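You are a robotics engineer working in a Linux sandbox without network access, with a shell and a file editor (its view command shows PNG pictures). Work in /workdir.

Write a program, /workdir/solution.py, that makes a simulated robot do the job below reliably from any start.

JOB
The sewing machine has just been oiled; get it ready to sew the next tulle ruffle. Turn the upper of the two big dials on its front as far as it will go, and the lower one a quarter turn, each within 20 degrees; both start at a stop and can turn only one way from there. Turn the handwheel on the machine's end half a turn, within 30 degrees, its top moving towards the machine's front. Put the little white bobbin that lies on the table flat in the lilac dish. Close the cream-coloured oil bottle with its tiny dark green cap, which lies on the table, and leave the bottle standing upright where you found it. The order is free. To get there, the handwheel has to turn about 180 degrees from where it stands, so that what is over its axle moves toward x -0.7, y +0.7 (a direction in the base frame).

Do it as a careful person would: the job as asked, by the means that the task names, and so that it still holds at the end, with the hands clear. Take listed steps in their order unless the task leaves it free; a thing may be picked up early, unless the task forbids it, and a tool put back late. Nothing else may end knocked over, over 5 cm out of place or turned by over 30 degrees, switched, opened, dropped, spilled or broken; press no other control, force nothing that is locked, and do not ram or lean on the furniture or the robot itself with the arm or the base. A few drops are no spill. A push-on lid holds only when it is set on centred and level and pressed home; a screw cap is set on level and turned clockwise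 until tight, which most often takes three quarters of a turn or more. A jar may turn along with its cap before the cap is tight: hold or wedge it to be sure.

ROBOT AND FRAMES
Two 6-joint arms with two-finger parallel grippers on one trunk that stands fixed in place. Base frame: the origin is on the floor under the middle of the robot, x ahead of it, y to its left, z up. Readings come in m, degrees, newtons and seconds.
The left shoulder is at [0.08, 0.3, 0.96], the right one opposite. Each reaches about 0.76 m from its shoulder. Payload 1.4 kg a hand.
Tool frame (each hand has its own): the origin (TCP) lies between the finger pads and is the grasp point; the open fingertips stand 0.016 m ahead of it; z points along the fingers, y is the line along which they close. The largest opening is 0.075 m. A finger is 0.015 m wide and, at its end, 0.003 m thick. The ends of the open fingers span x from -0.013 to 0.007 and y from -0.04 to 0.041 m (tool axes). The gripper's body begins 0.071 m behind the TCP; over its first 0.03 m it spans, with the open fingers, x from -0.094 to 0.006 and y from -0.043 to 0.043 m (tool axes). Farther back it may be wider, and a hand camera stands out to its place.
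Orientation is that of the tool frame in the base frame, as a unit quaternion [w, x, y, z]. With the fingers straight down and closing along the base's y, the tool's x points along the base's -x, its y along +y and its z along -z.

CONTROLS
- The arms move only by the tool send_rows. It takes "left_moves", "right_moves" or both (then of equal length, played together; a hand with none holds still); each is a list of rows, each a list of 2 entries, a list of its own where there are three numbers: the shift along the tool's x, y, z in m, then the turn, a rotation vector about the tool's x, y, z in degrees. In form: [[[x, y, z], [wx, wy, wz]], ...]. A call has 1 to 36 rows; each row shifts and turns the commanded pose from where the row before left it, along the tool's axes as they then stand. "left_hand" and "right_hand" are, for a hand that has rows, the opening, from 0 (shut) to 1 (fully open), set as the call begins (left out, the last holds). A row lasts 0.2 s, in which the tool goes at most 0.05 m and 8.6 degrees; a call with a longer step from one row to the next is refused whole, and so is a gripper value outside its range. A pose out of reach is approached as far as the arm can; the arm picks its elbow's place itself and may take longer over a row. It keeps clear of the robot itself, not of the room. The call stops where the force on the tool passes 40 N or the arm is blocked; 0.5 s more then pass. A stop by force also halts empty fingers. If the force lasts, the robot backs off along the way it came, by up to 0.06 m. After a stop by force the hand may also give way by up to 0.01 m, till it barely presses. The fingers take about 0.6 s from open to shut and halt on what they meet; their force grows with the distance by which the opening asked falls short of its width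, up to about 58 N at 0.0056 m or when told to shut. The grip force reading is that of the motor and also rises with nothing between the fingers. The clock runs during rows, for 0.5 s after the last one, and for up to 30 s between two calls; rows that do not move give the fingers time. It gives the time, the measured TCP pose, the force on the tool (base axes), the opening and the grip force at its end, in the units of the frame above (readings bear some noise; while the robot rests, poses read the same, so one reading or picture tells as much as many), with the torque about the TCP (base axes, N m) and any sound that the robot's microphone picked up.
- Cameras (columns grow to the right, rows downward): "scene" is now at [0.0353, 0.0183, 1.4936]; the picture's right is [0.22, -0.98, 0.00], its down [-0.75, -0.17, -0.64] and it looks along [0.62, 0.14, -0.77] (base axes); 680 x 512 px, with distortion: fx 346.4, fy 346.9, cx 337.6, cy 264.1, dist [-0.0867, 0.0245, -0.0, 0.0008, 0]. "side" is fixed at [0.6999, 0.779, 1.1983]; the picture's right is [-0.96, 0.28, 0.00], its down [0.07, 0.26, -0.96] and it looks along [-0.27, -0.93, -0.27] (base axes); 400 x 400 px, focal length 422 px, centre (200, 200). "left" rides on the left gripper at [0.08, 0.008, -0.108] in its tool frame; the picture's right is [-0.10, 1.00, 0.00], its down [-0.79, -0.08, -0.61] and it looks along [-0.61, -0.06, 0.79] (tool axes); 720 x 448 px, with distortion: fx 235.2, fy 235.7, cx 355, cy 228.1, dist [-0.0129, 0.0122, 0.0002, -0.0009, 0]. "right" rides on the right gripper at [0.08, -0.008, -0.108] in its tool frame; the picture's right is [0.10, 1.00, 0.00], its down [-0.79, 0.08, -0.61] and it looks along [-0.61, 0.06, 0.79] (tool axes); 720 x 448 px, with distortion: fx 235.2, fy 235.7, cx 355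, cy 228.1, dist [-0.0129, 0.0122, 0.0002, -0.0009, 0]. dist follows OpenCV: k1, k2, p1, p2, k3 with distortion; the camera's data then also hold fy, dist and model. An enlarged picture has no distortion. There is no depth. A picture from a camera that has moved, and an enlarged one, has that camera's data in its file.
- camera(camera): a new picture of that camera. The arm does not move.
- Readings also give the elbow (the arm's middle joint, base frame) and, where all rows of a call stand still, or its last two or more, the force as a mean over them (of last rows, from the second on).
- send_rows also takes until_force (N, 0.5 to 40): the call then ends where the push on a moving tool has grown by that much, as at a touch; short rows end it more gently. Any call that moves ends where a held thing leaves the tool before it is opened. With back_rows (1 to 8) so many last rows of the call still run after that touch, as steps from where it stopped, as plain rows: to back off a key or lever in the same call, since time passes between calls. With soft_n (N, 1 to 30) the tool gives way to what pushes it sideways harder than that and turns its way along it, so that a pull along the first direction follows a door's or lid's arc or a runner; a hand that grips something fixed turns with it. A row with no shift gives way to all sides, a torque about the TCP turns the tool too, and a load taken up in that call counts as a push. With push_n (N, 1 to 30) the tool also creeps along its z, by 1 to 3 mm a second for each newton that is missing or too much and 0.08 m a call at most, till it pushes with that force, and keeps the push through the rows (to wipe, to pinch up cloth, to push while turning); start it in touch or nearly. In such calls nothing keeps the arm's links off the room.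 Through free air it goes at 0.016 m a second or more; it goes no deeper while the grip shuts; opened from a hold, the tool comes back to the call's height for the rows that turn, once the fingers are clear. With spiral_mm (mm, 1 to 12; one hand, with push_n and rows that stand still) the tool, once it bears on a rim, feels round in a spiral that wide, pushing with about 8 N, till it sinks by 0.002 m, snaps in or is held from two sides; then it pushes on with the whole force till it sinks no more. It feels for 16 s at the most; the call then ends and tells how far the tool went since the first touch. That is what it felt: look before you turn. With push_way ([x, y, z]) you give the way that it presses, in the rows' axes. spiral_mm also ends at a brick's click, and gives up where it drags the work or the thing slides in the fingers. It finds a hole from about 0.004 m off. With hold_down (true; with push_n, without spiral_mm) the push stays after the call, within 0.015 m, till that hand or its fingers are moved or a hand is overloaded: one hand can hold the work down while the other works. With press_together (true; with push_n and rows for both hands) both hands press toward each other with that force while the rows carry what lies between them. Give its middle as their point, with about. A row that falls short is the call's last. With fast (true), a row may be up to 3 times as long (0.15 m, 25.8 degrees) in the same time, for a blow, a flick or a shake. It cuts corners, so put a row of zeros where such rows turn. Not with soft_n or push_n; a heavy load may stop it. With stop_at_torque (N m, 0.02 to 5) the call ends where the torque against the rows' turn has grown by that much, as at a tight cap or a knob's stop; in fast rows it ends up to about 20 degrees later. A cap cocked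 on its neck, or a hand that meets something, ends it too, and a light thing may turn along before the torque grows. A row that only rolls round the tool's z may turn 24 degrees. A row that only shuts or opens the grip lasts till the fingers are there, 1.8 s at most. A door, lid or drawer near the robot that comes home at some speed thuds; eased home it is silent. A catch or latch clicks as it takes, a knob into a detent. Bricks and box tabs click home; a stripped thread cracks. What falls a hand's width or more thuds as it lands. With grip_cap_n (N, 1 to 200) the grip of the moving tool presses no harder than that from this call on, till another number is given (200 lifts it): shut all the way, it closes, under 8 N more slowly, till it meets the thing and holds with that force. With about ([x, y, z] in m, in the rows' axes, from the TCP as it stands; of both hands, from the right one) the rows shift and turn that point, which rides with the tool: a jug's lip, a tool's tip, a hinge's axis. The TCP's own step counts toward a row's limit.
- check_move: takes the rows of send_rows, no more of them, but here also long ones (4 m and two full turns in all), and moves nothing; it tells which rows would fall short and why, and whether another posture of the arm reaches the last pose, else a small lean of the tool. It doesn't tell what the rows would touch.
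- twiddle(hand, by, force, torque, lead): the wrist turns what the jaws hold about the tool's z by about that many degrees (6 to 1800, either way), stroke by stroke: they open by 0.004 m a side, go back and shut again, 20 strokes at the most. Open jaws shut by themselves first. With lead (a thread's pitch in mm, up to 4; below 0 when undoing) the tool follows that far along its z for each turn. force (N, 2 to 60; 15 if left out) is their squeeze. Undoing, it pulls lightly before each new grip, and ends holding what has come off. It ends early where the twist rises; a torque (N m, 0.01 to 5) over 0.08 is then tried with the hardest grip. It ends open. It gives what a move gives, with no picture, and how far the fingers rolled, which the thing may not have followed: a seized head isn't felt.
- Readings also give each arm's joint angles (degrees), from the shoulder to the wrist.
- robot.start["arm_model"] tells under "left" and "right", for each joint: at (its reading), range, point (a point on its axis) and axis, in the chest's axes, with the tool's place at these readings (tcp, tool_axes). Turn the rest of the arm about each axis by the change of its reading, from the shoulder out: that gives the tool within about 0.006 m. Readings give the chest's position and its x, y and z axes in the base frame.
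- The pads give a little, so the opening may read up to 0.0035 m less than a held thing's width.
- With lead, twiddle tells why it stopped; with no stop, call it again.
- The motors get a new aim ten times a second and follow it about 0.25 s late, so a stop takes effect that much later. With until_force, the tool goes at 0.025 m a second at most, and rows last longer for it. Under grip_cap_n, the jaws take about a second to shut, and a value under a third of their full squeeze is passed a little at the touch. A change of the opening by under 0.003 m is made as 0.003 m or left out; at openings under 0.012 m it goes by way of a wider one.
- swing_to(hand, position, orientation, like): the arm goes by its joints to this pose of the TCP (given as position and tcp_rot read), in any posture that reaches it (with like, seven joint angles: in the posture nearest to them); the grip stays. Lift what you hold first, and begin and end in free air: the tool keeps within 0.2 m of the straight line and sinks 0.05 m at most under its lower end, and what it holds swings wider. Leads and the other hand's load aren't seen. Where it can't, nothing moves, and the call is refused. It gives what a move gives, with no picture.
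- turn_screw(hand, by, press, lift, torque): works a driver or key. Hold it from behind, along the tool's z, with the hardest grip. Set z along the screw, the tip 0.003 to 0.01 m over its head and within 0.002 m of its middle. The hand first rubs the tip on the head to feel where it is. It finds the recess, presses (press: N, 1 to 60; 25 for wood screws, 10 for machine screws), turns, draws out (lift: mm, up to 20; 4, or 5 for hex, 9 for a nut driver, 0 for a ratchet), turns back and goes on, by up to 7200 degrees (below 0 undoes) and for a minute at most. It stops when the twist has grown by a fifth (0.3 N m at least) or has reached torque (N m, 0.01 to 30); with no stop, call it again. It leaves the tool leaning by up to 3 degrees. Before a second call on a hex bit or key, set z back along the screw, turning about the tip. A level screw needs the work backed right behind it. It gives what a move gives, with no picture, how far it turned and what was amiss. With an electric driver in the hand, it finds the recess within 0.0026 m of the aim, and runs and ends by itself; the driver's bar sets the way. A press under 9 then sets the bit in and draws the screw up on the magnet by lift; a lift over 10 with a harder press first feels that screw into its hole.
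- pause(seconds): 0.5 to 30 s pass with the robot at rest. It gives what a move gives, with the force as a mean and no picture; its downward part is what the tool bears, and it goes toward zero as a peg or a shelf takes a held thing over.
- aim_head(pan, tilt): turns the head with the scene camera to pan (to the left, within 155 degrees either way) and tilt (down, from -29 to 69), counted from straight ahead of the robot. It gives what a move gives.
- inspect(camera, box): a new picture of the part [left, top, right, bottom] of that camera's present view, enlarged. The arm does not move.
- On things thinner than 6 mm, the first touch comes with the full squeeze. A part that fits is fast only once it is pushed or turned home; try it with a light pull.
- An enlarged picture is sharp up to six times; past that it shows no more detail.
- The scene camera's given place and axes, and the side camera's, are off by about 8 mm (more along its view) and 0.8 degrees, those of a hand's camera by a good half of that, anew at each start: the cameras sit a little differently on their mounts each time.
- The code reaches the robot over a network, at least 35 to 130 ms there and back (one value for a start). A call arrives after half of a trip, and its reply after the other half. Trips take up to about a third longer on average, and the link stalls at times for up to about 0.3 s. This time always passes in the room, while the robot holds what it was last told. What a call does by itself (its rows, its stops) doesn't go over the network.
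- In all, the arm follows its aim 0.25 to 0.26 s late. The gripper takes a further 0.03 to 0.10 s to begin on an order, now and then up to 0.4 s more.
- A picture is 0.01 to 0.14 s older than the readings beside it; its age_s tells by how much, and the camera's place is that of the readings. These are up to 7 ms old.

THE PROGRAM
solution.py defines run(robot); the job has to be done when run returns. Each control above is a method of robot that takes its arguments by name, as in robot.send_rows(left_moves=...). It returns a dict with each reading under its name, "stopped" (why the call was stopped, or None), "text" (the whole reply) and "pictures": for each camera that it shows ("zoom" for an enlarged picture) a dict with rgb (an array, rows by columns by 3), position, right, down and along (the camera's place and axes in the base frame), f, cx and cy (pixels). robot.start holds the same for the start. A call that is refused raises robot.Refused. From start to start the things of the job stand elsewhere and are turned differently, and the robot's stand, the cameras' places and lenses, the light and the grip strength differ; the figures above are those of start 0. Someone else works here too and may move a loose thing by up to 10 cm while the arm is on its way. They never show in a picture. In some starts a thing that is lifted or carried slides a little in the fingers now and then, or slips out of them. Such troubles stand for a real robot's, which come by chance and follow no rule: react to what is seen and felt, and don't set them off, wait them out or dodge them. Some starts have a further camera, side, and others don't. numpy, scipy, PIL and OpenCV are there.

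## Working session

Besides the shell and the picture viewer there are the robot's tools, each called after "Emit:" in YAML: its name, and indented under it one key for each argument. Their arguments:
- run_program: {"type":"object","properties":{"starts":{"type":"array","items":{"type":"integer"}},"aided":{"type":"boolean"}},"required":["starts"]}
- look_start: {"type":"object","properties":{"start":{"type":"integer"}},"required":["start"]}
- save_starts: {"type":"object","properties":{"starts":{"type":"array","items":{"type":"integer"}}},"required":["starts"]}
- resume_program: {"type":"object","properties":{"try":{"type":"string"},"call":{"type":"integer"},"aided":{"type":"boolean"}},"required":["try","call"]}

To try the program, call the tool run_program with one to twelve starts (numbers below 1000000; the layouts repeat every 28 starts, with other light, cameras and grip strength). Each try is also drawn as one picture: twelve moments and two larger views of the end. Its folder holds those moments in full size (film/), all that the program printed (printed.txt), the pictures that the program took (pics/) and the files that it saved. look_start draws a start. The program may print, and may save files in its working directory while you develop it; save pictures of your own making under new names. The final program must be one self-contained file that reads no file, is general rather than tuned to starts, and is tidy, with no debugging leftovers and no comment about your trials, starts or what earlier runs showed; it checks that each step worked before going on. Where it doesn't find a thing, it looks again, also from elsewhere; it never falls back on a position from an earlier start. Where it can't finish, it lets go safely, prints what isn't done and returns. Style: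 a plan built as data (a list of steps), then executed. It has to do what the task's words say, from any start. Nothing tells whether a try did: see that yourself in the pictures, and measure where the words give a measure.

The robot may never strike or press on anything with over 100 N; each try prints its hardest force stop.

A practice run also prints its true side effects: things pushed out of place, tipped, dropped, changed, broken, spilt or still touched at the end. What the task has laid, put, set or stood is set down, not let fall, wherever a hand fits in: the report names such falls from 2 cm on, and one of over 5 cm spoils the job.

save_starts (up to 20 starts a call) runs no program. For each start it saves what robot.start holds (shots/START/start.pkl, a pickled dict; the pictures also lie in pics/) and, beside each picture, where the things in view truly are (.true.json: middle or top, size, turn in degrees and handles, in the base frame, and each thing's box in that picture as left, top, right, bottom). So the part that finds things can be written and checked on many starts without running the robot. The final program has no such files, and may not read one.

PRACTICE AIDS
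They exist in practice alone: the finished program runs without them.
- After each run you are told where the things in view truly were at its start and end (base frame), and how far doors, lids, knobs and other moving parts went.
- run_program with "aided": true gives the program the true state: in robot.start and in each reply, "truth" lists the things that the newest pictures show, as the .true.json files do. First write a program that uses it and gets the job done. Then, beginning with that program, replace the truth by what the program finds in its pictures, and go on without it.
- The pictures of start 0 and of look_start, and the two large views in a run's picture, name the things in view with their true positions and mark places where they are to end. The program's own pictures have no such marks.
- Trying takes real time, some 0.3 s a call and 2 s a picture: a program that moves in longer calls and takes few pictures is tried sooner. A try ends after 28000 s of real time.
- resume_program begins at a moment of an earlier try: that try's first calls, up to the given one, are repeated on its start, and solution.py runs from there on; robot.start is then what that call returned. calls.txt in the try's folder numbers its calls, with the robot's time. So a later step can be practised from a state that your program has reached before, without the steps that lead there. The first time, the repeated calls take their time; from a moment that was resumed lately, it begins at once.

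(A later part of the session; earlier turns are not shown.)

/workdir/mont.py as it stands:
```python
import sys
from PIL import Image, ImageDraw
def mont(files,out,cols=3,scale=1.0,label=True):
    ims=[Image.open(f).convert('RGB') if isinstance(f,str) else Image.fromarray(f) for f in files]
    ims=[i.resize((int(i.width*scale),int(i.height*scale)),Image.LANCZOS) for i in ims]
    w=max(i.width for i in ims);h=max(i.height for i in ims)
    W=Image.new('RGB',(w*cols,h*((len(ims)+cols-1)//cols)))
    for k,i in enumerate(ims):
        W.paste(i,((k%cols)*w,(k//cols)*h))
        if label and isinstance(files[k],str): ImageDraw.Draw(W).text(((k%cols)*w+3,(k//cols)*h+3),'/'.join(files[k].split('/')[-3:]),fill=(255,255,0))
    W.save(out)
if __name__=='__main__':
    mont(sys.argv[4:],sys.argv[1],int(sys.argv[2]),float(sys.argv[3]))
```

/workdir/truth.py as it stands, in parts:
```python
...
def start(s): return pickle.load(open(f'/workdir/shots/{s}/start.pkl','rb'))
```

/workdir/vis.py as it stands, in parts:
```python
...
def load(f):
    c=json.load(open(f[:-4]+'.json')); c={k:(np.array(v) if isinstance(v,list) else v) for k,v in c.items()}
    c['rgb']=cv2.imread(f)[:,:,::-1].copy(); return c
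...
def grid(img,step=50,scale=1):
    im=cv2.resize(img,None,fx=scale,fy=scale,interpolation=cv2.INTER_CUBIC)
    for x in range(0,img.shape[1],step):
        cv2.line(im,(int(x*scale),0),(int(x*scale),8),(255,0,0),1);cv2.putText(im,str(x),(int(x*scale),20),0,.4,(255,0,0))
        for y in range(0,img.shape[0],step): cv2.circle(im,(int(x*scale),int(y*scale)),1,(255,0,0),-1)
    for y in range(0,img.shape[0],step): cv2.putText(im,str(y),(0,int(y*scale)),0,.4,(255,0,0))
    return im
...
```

View /tmp/o.png

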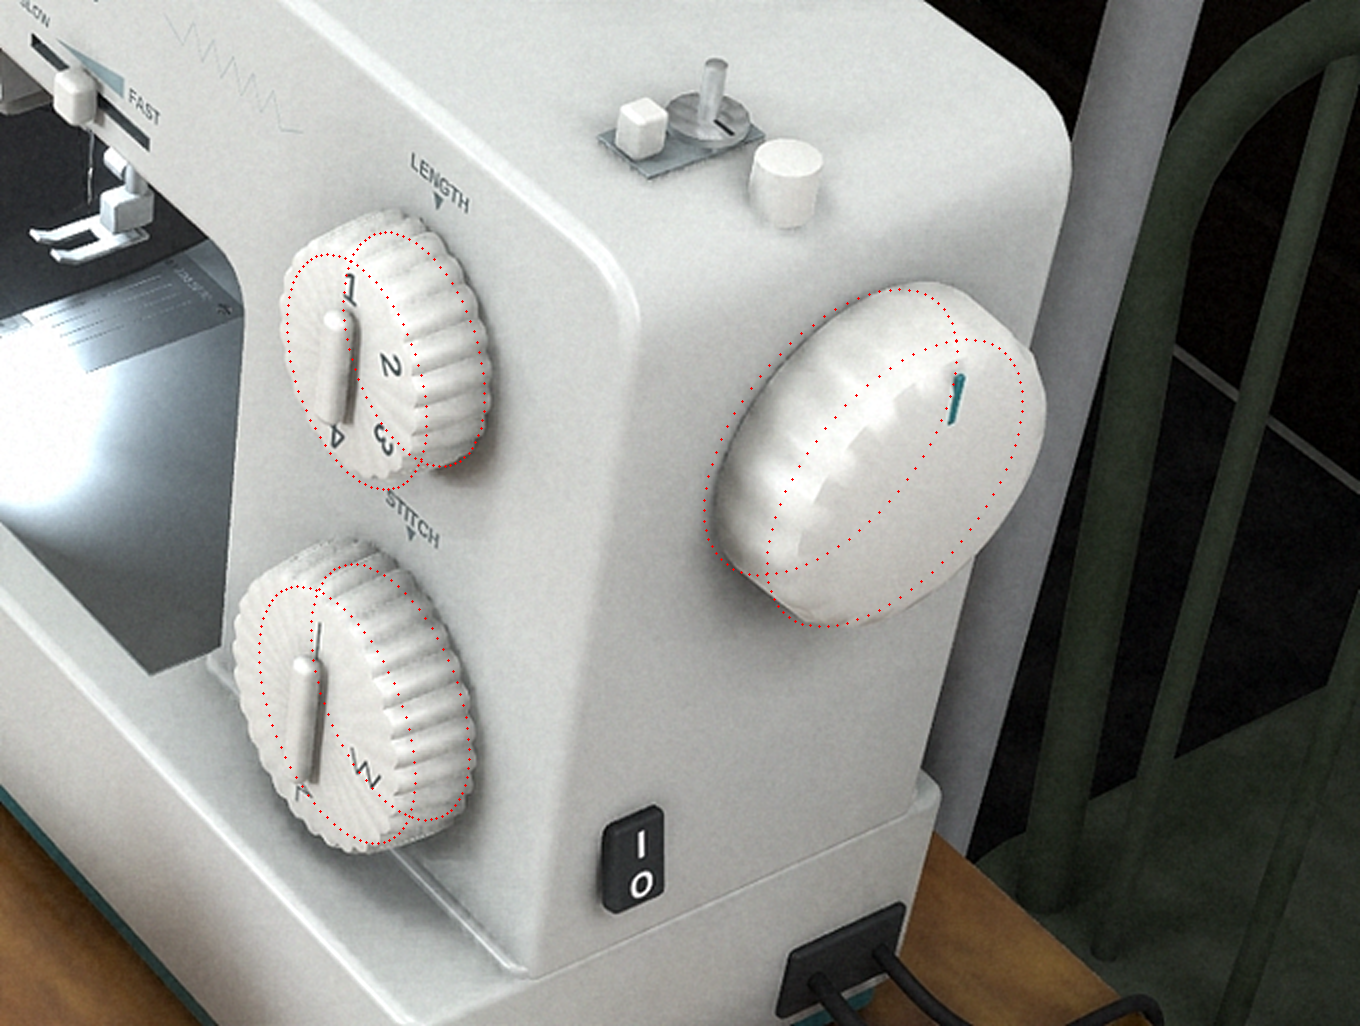

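```bash
cd /workdir; cat > lib0.py <<'E'
import numpy as np, json
from scipy.spatial.transform import Rotation as Rot
np.set_printoptions(precision=4,suppress=True,linewidth=200)
def rot(axis,deg):
    a=np.asarray(axis,float); a=a/np.linalg.norm(a); t=np.radians(deg)
    K=np.array([[0,-a[2],a[1]],[a[2],0,-a[0]],[-a[1],a[0],0]])
    return np.eye(3)+np.sin(t)*K+(1-np.cos(t))*K@K
def frame(z,x):
    z=np.asarray(z,float);z=z/np.linalg.norm(z);x=np.asarray(x,float);x=x-z*(x@z);x/=np.linalg.norm(x)
    return np.c_[x,np.cross(z,x),z]
def rv(R): return Rot.from_matrix(R).as_rotvec(degrees=True)
def mat(v): return Rot.from_rotvec(v,degrees=True).as_matrix()
class Hand:
    def __init__(s,robot,side):
        s.robot=robot;s.side=side;start=robot.start;s.r=start
        m=start['arm_model'][side]; idx=[0,1,3,4,5,6]; s.idx=idx
        c=np.array(start['chest position'])
        s.at=np.array(m['at'])[idx]; s.lim=np.array(m['range'])[idx]
        s.pt=np.array(m['point'])[idx]+c; s.ax=np.array(m['axis'])[idx]; s.ax/=np.linalg.norm(s.ax,axis=1)[:,None]
        s.tcp=np.array(m['tcp'])+c; s.R0=Rot.from_matrix(np.array(m['tool_axes']).T).as_matrix()
        s.cp,s.cR=s.p,s.R
    @property
    def p(s): return np.array(s.r[s.side+'_position'])
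    @property
    def R(s): return Rot.from_quat(s.r[s.side+'_tcp_rot'],scalar_first=True).as_matrix()
    @property
    def q(s): return np.array(s.r[s.side+'_joint angles'])[s.idx]
    def fk(s,q):
        R=np.eye(3);t=np.zeros(3);P=[];A=[]
        for i in range(6):
            P.append(R@s.pt[i]+t);A.append(R@s.ax[i])
            Ri=rot(s.ax[i],q[i]-s.at[i]); t=t+R@(s.pt[i]-Ri@s.pt[i]); R=R@Ri
        return R@s.tcp+t,R@s.R0,np.array(P),np.array(A)
    def ik(s,p,R,q0=None,margin=2,it=60):
        q=np.array(s.q if q0 is None else q0,float)
        for k in range(it):
            p1,R1,P,A=s.fk(q)
            e=np.r_[p-p1,0.2*Rot.from_matrix(R@R1.T).as_rotvec()]
            if np.linalg.norm(e)<2e-4: break
            J=np.r_[np.cross(A,p1-P).T,0.2*A.T]
            dq=np.linalg.solve(J.T@J+1e-4*np.eye(6),J.T@e)
            dq*=min(1,0.4/np.abs(dq).max())
            q=np.clip(q+np.degrees(dq),s.lim[:,0]+margin,s.lim[:,1]-margin)
        return q,np.linalg.norm(e)
    def show(s,tag=''):
        r=s.r;d=s.side
        print(tag,d,'t',r['time_s'],'p',s.p,'err mm',((s.p-s.cp)*1000).round(1),'deg',rv(s.R@s.cR.T).round(1),'q',s.q,'F',r[d+'_wrist_force'],'T',r[d+'_wrist_torque'],'w',r[d+'_gripper_width'],r[d+'_grasp_force'],r['stopped'] or '', [l for l in r['text'].split('\n') if not l.startswith(('left','right','time','chest','head'))])
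    def path(s,poses,grip=None,tag='',**kw):
        rows=[];p0,R0=s.cp,s.cR
        for p,R in poses:
            rows.append([list(map(float,R0.T@(p-p0))),list(map(float,rv(R0.T@R)))]);p0,R0=p,R
        for i in range(0,len(rows),36):
            a={s.side+'_moves':rows[i:i+36]}
            if grip is not None: a[s.side+'_hand']=float(grip)
            s.r=s.robot.send_rows(**a,**kw)
            if s.r['stopped']: break
        s.cp,s.cR=p0,R0
        s.show(tag)
        if s.r['stopped']: s.cp,s.cR=s.p,s.R
        return s.r
    def line(s,p,R=None,step=0.03,dstep=7,**kw):
        p=np.asarray(p,float);R=s.cR if R is None else R
        w=rv(R@s.cR.T);n=int(max(1,np.ceil(np.linalg.norm(p-s.cp)/step),np.ceil(np.linalg.norm(w)/dstep)))
        return s.path([(s.cp+(p-s.cp)*k/n,mat(w*k/n)@s.cR) for k in range(1,n+1)],**kw)
    def joint(s,q1,**kw):
        q0,_=s.ik(s.cp,s.cR);q1=np.asarray(q1,float);n=1
        while 1:
            P=[s.fk(q0+(q1-q0)*k/n)[:2] for k in range(n+1)]
            if all(np.linalg.norm(a[0]-b[0])<.035 and np.linalg.norm(rv(a[1]@b[1].T))<7 for a,b in zip(P,P[1:])): break
            n+=1
        return s.path(P[1:],**kw)
    def goto(s,p,R,q0=None,**kw):
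        q,e=s.ik(np.asarray(p,float),R,q0)
        if e>1e-3: print('IK short',e,q)
        return s.joint(q,**kw)
    def grip(s,g,n=4,**kw): return s.path([(s.cp,s.cR)]*n,grip=g,**kw)
    def pic(s): return s.robot.camera(camera=s.side)['pictures'][s.side]
    def zoom(s,box): return s.robot.inspect(camera=s.side,box=[int(b) for b in box])['pictures']['zoom']
def proj(c,P):
    P=np.asarray(P,float); d=P-c['position']
    z=d@c['along'];x=d@c['right']/z;y=d@c['down']/z
    if 'dist' in c:
        k1,k2,p1,p2,k3=c['dist'];r2=x*x+y*y;g=1+k1*r2+k2*r2**2+k3*r2**3
        x,y=x*g+2*p1*x*y+p2*(r2+2*x*x),y*g+p1*(r2+2*y*y)+2*p2*x*y
    return np.stack([c['cx']+c['f']*x,c['cy']+c.get('fy',c['f'])*y],-1)
def zoomat(robot,cam,P,size):
    c=robot.camera(camera=cam)['pictures'][cam];u=proj(c,P);h=size/2*c['f']/((np.asarray(P)-c['position'])@c['along'])
    H,W=c['rgb'].shape[:2]
    b=[int(np.clip(u[0]-h,0,W-8)),int(np.clip(u[1]-h,0,H-8)),int(np.clip(u[0]+h,8,W)),int(np.clip(u[1]+h,8,H))]
    return robot.inspect(camera=cam,box=b)['pictures']['zoom']
def T(robot,name,key='centre'):
    for t in robot.start['truth']:
        if t['name']==name and key in t: return np.array(t[key])
NF=np.array([-1,1,0])/2**.5; NE=np.array([-1,-1,0])/2**.5; UP=np.array([0,0,1.])
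E
cat > e1.py <<'E'
def run(robot):
    L=Hand(robot,'left');Rr=Hand(robot,'right')
    L.pic();Rr.pic()
    # gripper seen from the side
    L.goto([0.45,0.3,1.05],frame([1,0,0],[0,0,-1]))
    zoomat(robot,'side',L.p-[0.1,0,0],0.32)
    L.line(L.cp,rot([1,0,0],90)@L.cR)
    zoomat(robot,'side',L.p-[0.1,0,0],0.32)
    L.grip(0)
    zoomat(robot,'side',L.p-[0.1,0,0],0.32)
    L.pic()
    L.zoom([260,130,460,330])
    L.line(L.cp,frame([1,0,0],[0,0,-1]))
    zoomat(robot,'side',L.p-[0.03,0,0],0.15)
    L.grip(1)
    up=T(robot,'stitch length dial');lo=T(robot,'stitch pattern dial')
    L.goto(up+NF*0.1+[0,0,0.03],frame(-NF-0.3*UP,-UP))
    L.pic()
    L.goto(up+NF*0.06+[0,0,0.0],frame(-NF,-UP))
    L.pic()
    zoomat(robot,'left',up,0.12)
    zoomat(robot,'left',lo,0.12)
    zoomat(robot,'side',up+NF*.1,0.45)
    hw=T(robot,'handwheel')
    Rr.goto([0.5,-0.25,1.12],frame([1,0.3,-.5],[0,0,-1]))
    Rr.goto(hw+NE*0.1+UP*0.1,frame(-NE-0.3*UP,-UP))
    Rr.pic()
    zoomat(robot,'right',hw,0.12)
    zoomat(robot,'scene',hw+NE*.1,0.45)
E
cat lib0.py e1.py > solution.py
```

```text
(no output)
```

Emit:
run_program:
  starts: [0]
  aided: true

```text
start 0: the program ran to its end; ended at 25 s after 34 calls; force stops 0; side effects: none; picture: runs/004_start0/film.png
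truly, at the start (base frame, m): stitch length dial middle [0.772, 0.103, 0.971], turned to 0.0 degrees (shut 0.0, open 180.0); stitch pattern dial middle [0.77, 0.101, 0.873], turned to 0.0 degrees (shut 0.0, open 180.0); handwheel middle [0.769, -0.012, 0.964], turned to 0.0 degrees (shut 0.0, open 360.0); wound bobbin middle [0.441, 0.151, 0.756], turned -2.0 degrees; lilac dish top [0.396, 0.071, 0.754], turned -142.0 degrees; machine oil bottle middle [0.493, -0.135, 0.818], turned 40.0 degrees; starch spray bottle middle [0.627, -0.172, 0.865], turned 173.0 degrees; lilac dish middle [0.396, 0.071, 0.761], turned -142.0 degrees; starch spray trigger middle [0.63, -0.15, 0.94], turned to -0.0 degrees (shut 0.0, open 22.0); gathered tulle ruffle middle [0.681, 0.338, 0.78], its own corners [[0.586, 0.308, 0.751], [0.715, 0.427, 0.786], [0.722, 0.435, 0.812], [0.605, 0.328, 0.816]], 44% lying open; starch spray bottle middle [0.709, -0.169, 0.865], turned 177.0 degrees; starch spray trigger middle [0.71, -0.148, 0.94], turned to -0.0 degrees (shut 0.0, open 22.0); sewing machine plug middle [0.272, 0.06, 0.668], turned -45.0 degrees; oil bottle cap middle [0.665, -0.085, 0.757], turned -135.0 degrees; flowered saucer middle [0.639, 0.029, 0.764], turned -135.0 degrees; power switch middle [0.746, 0.027, 0.861], turned to 14.0 degrees (shut -14.0, open 14.0)
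truly, at the end (base frame, m): stitch length dial middle [0.772, 0.103, 0.971], turned to 0.0 degrees (shut 0.0, open 180.0); stitch pattern dial middle [0.77, 0.101, 0.873], turned to 0.0 degrees (shut 0.0, open 180.0); handwheel middle [0.769, -0.012, 0.964], turned to 0.0 degrees (shut 0.0, open 360.0); wound bobbin middle [0.441, 0.151, 0.756], turned -2.0 degrees; lilac dish top [0.396, 0.071, 0.754], turned -142.0 degrees; machine oil bottle middle [0.493, -0.135, 0.818], turned 40.0 degrees; bobbin winder middle [0.782, 0.05, 1.029], slid to 0.0 (shut 0.0, open 0.008); starch spray trigger middle [0.71, -0.148, 0.94], turned to -0.0 degrees (shut 0.0, open 22.0); winder shaft middle [0.791, 0.041, 1.03], turned to -0.0 degrees (shut 0.0, open 360.0); starch spray trigger middle [0.63, -0.15, 0.94], turned to -0.0 degrees (shut 0.0, open 22.0); stitch width wheel middle [0.874, 0.146, 1.013], turned to -0.0 degrees (shut -50.0, open 50.0); speed slider middle [0.873, 0.195, 0.959], slid to 0.022 (shut 0.022, open 0.044); power switch middle [0.746, 0.027, 0.861], turned to 14.0 degrees (shut -14.0, open 14.0); thread spool middle [0.872, 0.054, 1.052], turned -135.0 degrees; thread tension wheel middle [0.917, 0.189, 1.013], turned to -0.0 degrees (shut -50.0, open 50.0); sewing machine middle [0.899, 0.144, 0.919], turned -135.0 degrees
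truly, parts that move: stitch length dial turns from 0 (shut) to 180 (open) degrees: 0 at the start, 0 to 0 on the way, 0 at the end; stitch pattern dial turns from 0 (shut) to 180 (open) degrees: 0 at the start, 0 to 0 on the way, 0 at the end; handwheel turns from 0 (shut) to 360 (open) degrees: 0 at the start, 0 to 0 on the way, 0 at the end; starch spray trigger turns from 0 (shut) to 22 (open) degrees: -0 at the start, -0 to -0 on the way, -0 at the end; starch spray trigger turns from 0 (shut) to 22 (open) degrees: -0 at the start, -0 to -0 on the way, -0 at the end; power switch turns from -14 (shut) to 14 (open) degrees: 14 at the start, 14 to 14 on the way, 14 at the end; bobbin winder slides from 0 (shut) to 8 (open) mm: 0 at the start, 0 to 0 on the way, 0 at the end; winder shaft turns from 0 (shut) to 360 (open) degrees: -0 at the start, -0 to -0 on the way, -0 at the end
 left t 3.4 p [0.4516 0.3006 1.0499] err mm [ 1.6  0.6 -0.1] deg [0.2 0.5 0.1] q [ -0.1 -21.1 150.8 -39.2  90.   -0.2] F [5.9, 1.1, 2.2] T [0.02, 0.15, -0.02] w 0.075 0.2  []
 left t 6.8 p [0.4513 0.3004 1.0526] err mm [1.3 0.4 2.6] deg [-0.5 -0.3 -0.1] q [ 11.  -11.9 157.  -55.3 100.9 -89.6] F [-0.3, 0.4, 3.8] T [-0.06, 0.16, -0.01] w 0.075 0.0  []
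 left t 8.9 p [0.4509 0.3001 1.0506] err mm [0.9 0.1 0.6] deg [-0.2  0.1 -0.1] q [ 11.  -11.8 157.1 -55.1 101.  -89.7] F [1.0, 0.6, -1.0] T [-0.06, -0.04, 0.02] w 0.0 44.2  []
 left t 12.4 p [0.4496 0.2992 1.0453] err mm [-0.4 -0.8 -4.7] deg [0.6 0.5 0.2] q [  0.5 -21.1 151.9 -40.2  90.8  -0.6] F [0.6, -1.3, -2.0] T [0.07, 0.0, 0.02] w 0.0 44.2  []
 left t 14.4 p [0.4497 0.2994 1.0455] err mm [-0.3 -0.6 -4.5] deg [0.5 0.5 0.3] q [  0.5 -21.1 151.8 -40.2  90.7  -0.5] F [-0.6, -0.2, -2.0] T [0.02, -0.02, -0.01] w 0.075 0.0  []
 left t 17.1 p [0.7008 0.1779 1.0049] err mm [-0.4  4.2  3.9] deg [ 0.1 -0.1  0.9] q [  2.2  47.7  59.4   4.9  50.2 -14.6] F [-11.8, 0.9, -2.4] T [-0.02, 0.03, 0.04] w 0.075 0.1  []
 left t 18.6 p [0.7316 0.1491 0.9828] err mm [ 2.2  3.7 11.8] deg [ 0.2 -1.3  0.6] q [  3.6  56.6  66.1 -33.8  49.2  -0.3] F [6.9, -0.2, 1.8] T [0.04, 0.08, 0.04] w 0.075 0.1  []
 right t 21.9 p [ 0.5008 -0.2524  1.1171] err mm [ 0.8 -2.4 -2.9] deg [-0.1  0.6 -0.5] q [ 2.  -4.  98.6 22.3 77.3 -6.3] F [6.1, 0.2, 4.2] T [-0.06, 0.09, -0.06] w 0.075 0.0  []
 right t 24.3 p [ 0.698  -0.0863  1.0668] err mm [-0.2 -3.6  2.9] deg [ 0.  -0.2 -0.6] q [ 11.8  52.7  37.   19.8  59.  -10.4] F [-11.7, -3.5, -3.7] T [-0.01, 0.01, -0.06] w 0.075 0.0  []
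```

```bash
cd /workdir; ls runs/004_start0/pics/*.png; python3 mont.py /tmp/m.png 3 0.9 $(ls runs/004_start0/pics/*zoom.png)
```

```text
runs/004_start0/pics/000_left.png
runs/004_start0/pics/000_right.png
runs/004_start0/pics/000_scene.png
runs/004_start0/pics/000_side.png
runs/004_start0/pics/001_left.png
runs/004_start0/pics/002_right.png
runs/004_start0/pics/004_side.png
runs/004_start0/pics/005_zoom.png
runs/004_start0/pics/008_side.png
runs/004_start0/pics/009_zoom.png
runs/004_start0/pics/011_side.png
runs/004_start0/pics/012_zoom.png
runs/004_start0/pics/013_left.png
runs/004_start0/pics/014_zoom.png
runs/004_start0/pics/017_side.png
runs/004_start0/pics/018_zoom.png
runs/004_start0/pics/021_left.png
runs/004_start0/pics/024_left.png
runs/004_start0/pics/025_left.png
runs/004_start0/pics/026_zoom.png
runs/004_start0/pics/027_left.png
runs/004_start0/pics/028_zoom.png
runs/004_start0/pics/029_side.png
runs/004_start0/pics/030_zoom.png
runs/004_start0/pics/034_right.png
runs/004_start0/pics/035_right.png
runs/004_start0/pics/036_zoom.png
runs/004_start0/pics/037_scene.png
runs/004_start0/pics/038_zoom.png
```

View /tmp/m.png

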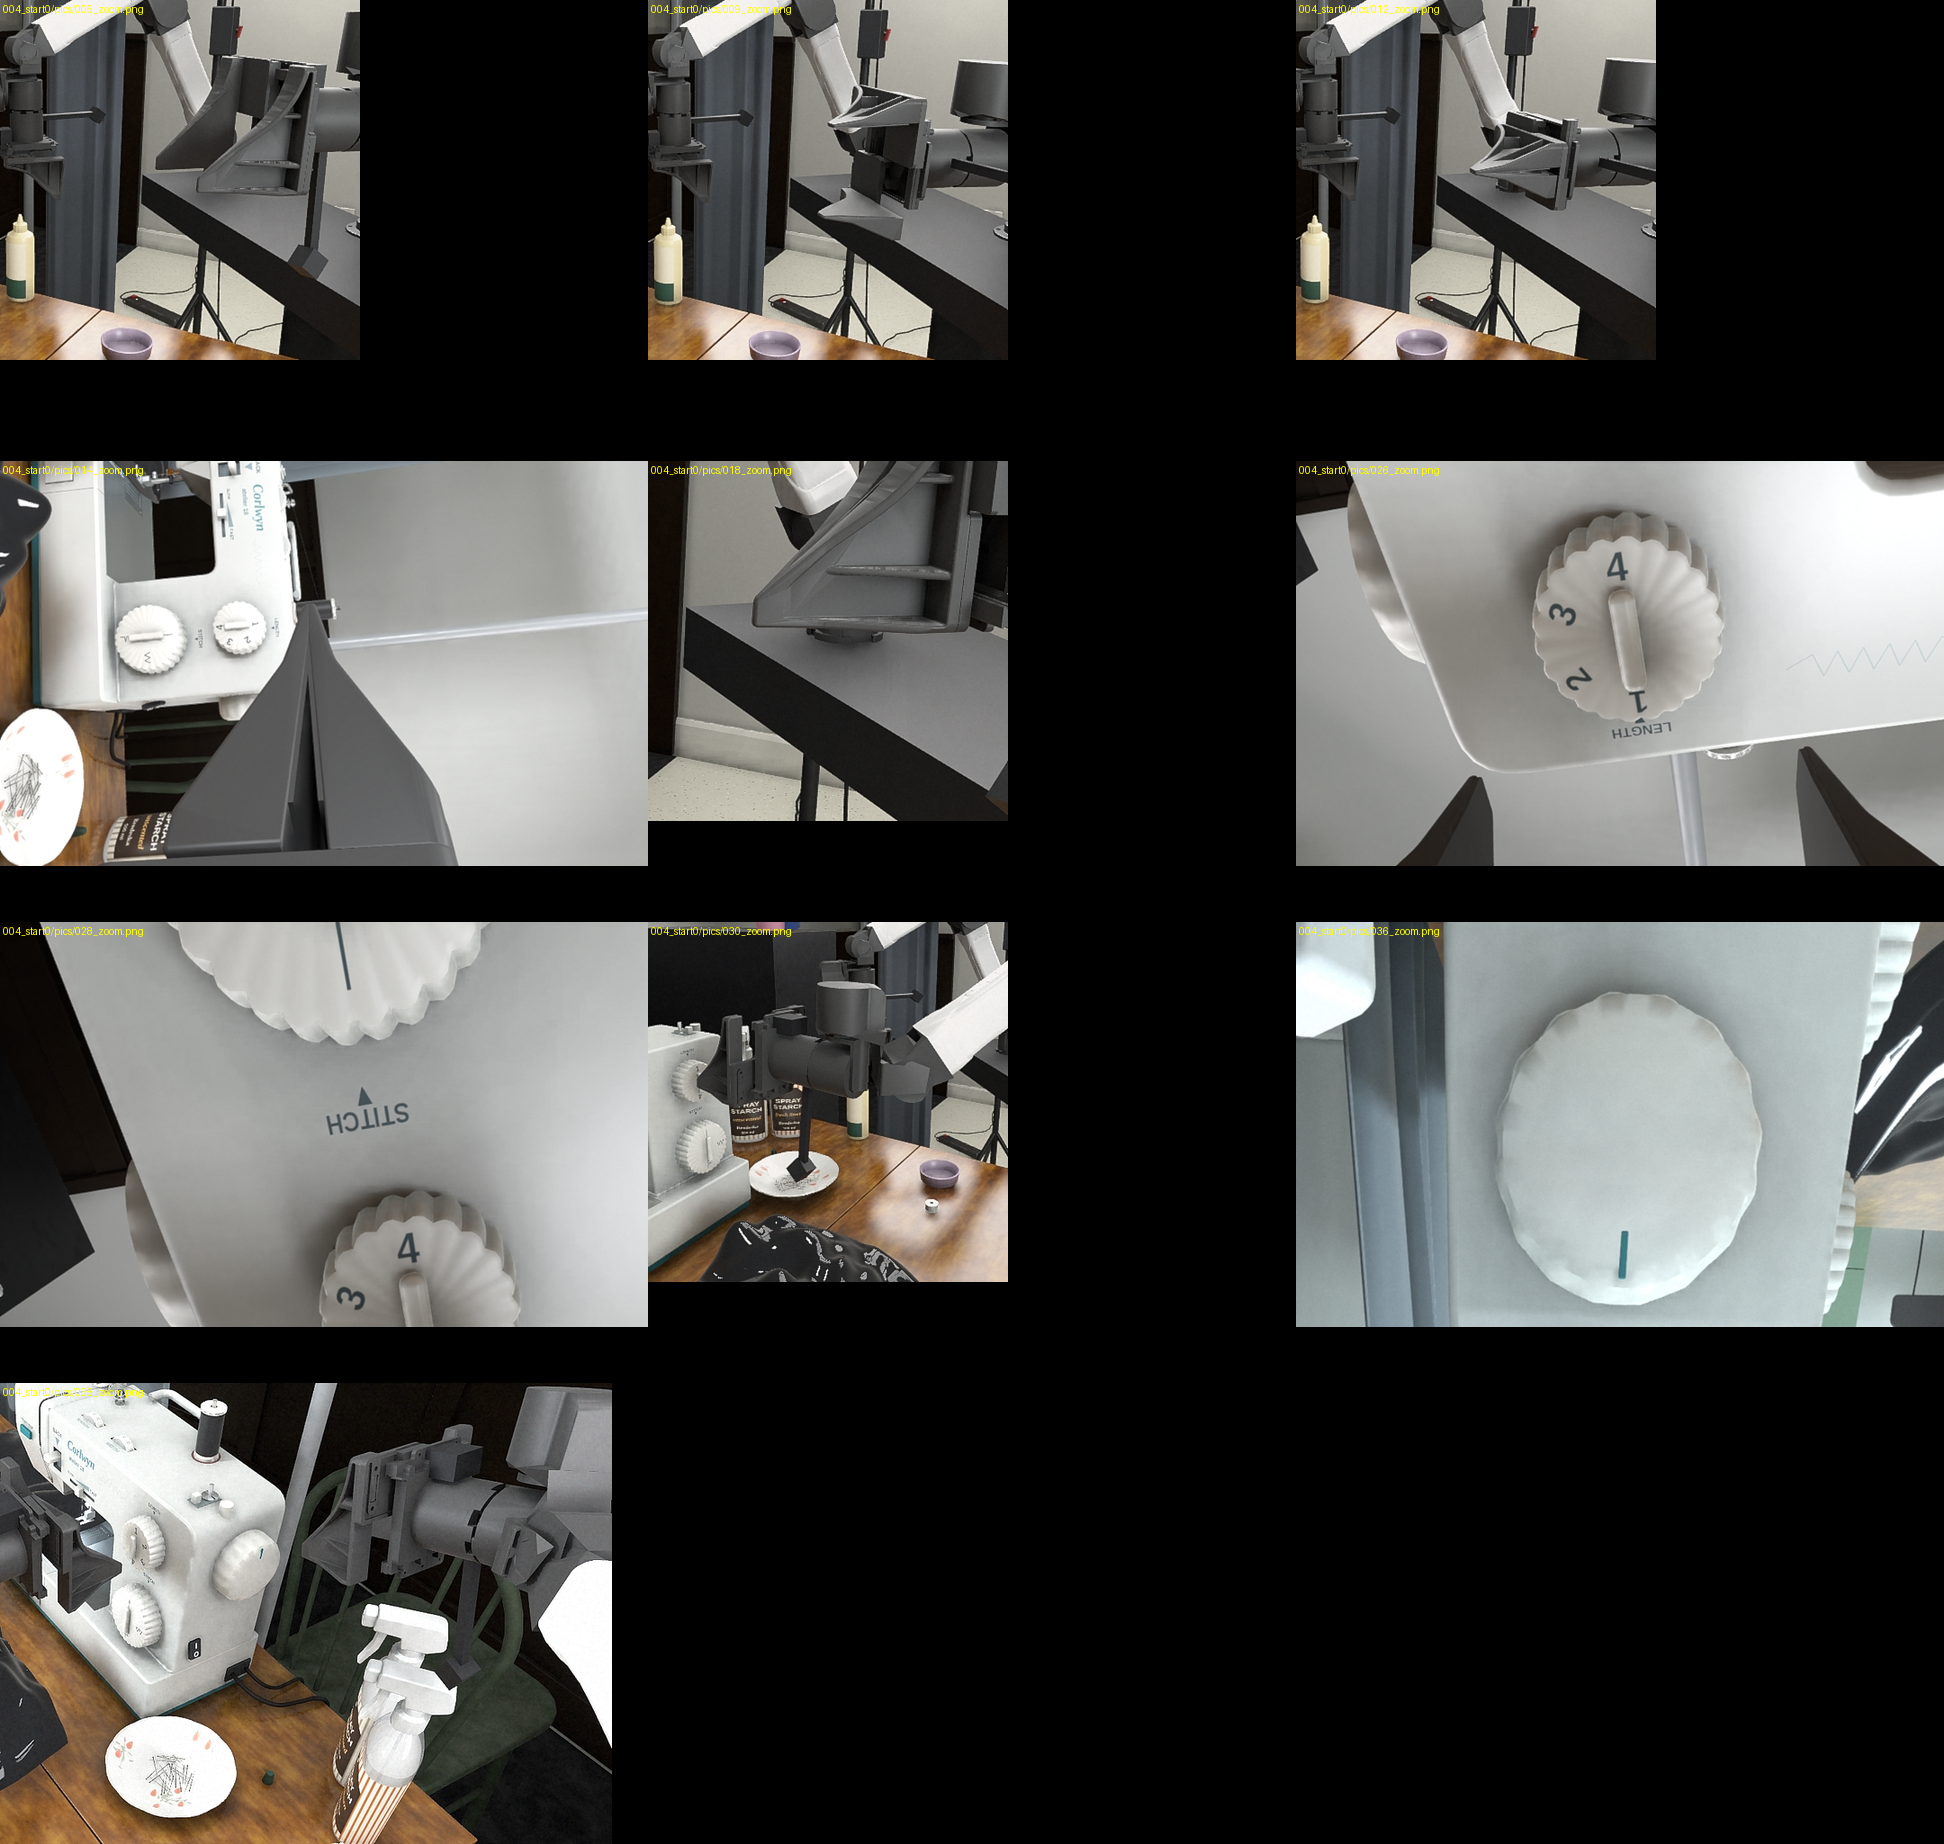

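```bash
cd /workdir; cat >> vis.py <<'E'
def rectify(c,p0,u,v,half,res):
    n=int(2*half/res);g=(np.arange(n)-n/2+.5)*res
    P=np.asarray(p0)+g[None,:,None]*np.asarray(u)-g[:,None,None]*np.asarray(v)
    m=proj(c,P).astype(np.float32)
    return cv2.remap(c['rgb'],m[...,0],m[...,1],cv2.INTER_LINEAR)
NF=np.array([-1,1,0])/2**.5; NE=np.array([-1,-1,0])/2**.5; UP=np.array([0,0,1.])
E
python3 -c "
from vis import *
from mont import mont
d='runs/004_start0/pics/'
ims=[]
c=load(d+'036_zoom.png');ims.append(grid(rectify(c,np.array([0.779,-0.001,0.964])+NE*.026,-NF,UP,.06,.0002)))
c=load(d+'026_zoom.png');ims.append(grid(rectify(c,np.array([0.78,0.095,0.971])+NF*.018,NE,UP,.06,.0002)))
c=load(d+'014_zoom.png');ims.append(grid(rectify(c,np.array([0.778,0.093,0.92])+NF*.018,NE,UP,.12,.0004)))
c=load('runs/003_start0/pics/001_zoom.png');ims.append(grid(rectify(c,np.array([0.779,-0.001,0.964])+NE*.026,-NF,UP,.06,.0002)))
ims.append(grid(rectify(c,np.array([0.778,0.093,0.92])+NF*.018,NE,UP,.12,.0004)))
c=load('runs/003_start0/pics/006_zoom.png');ims.append(grid(rectify(c,np.array([0.778,0.093,0.92])+NF*.018,NE,UP,.12,.0004)))
mont(ims,'/tmp/m.png',3)
mont([d+'001_left.png',d+'002_right.png',d+'021_left.png',d+'024_left.png',d+'034_right.png',d+'013_left.png'],'/tmp/m2.png',2)
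"
```

```text
(no output)
```

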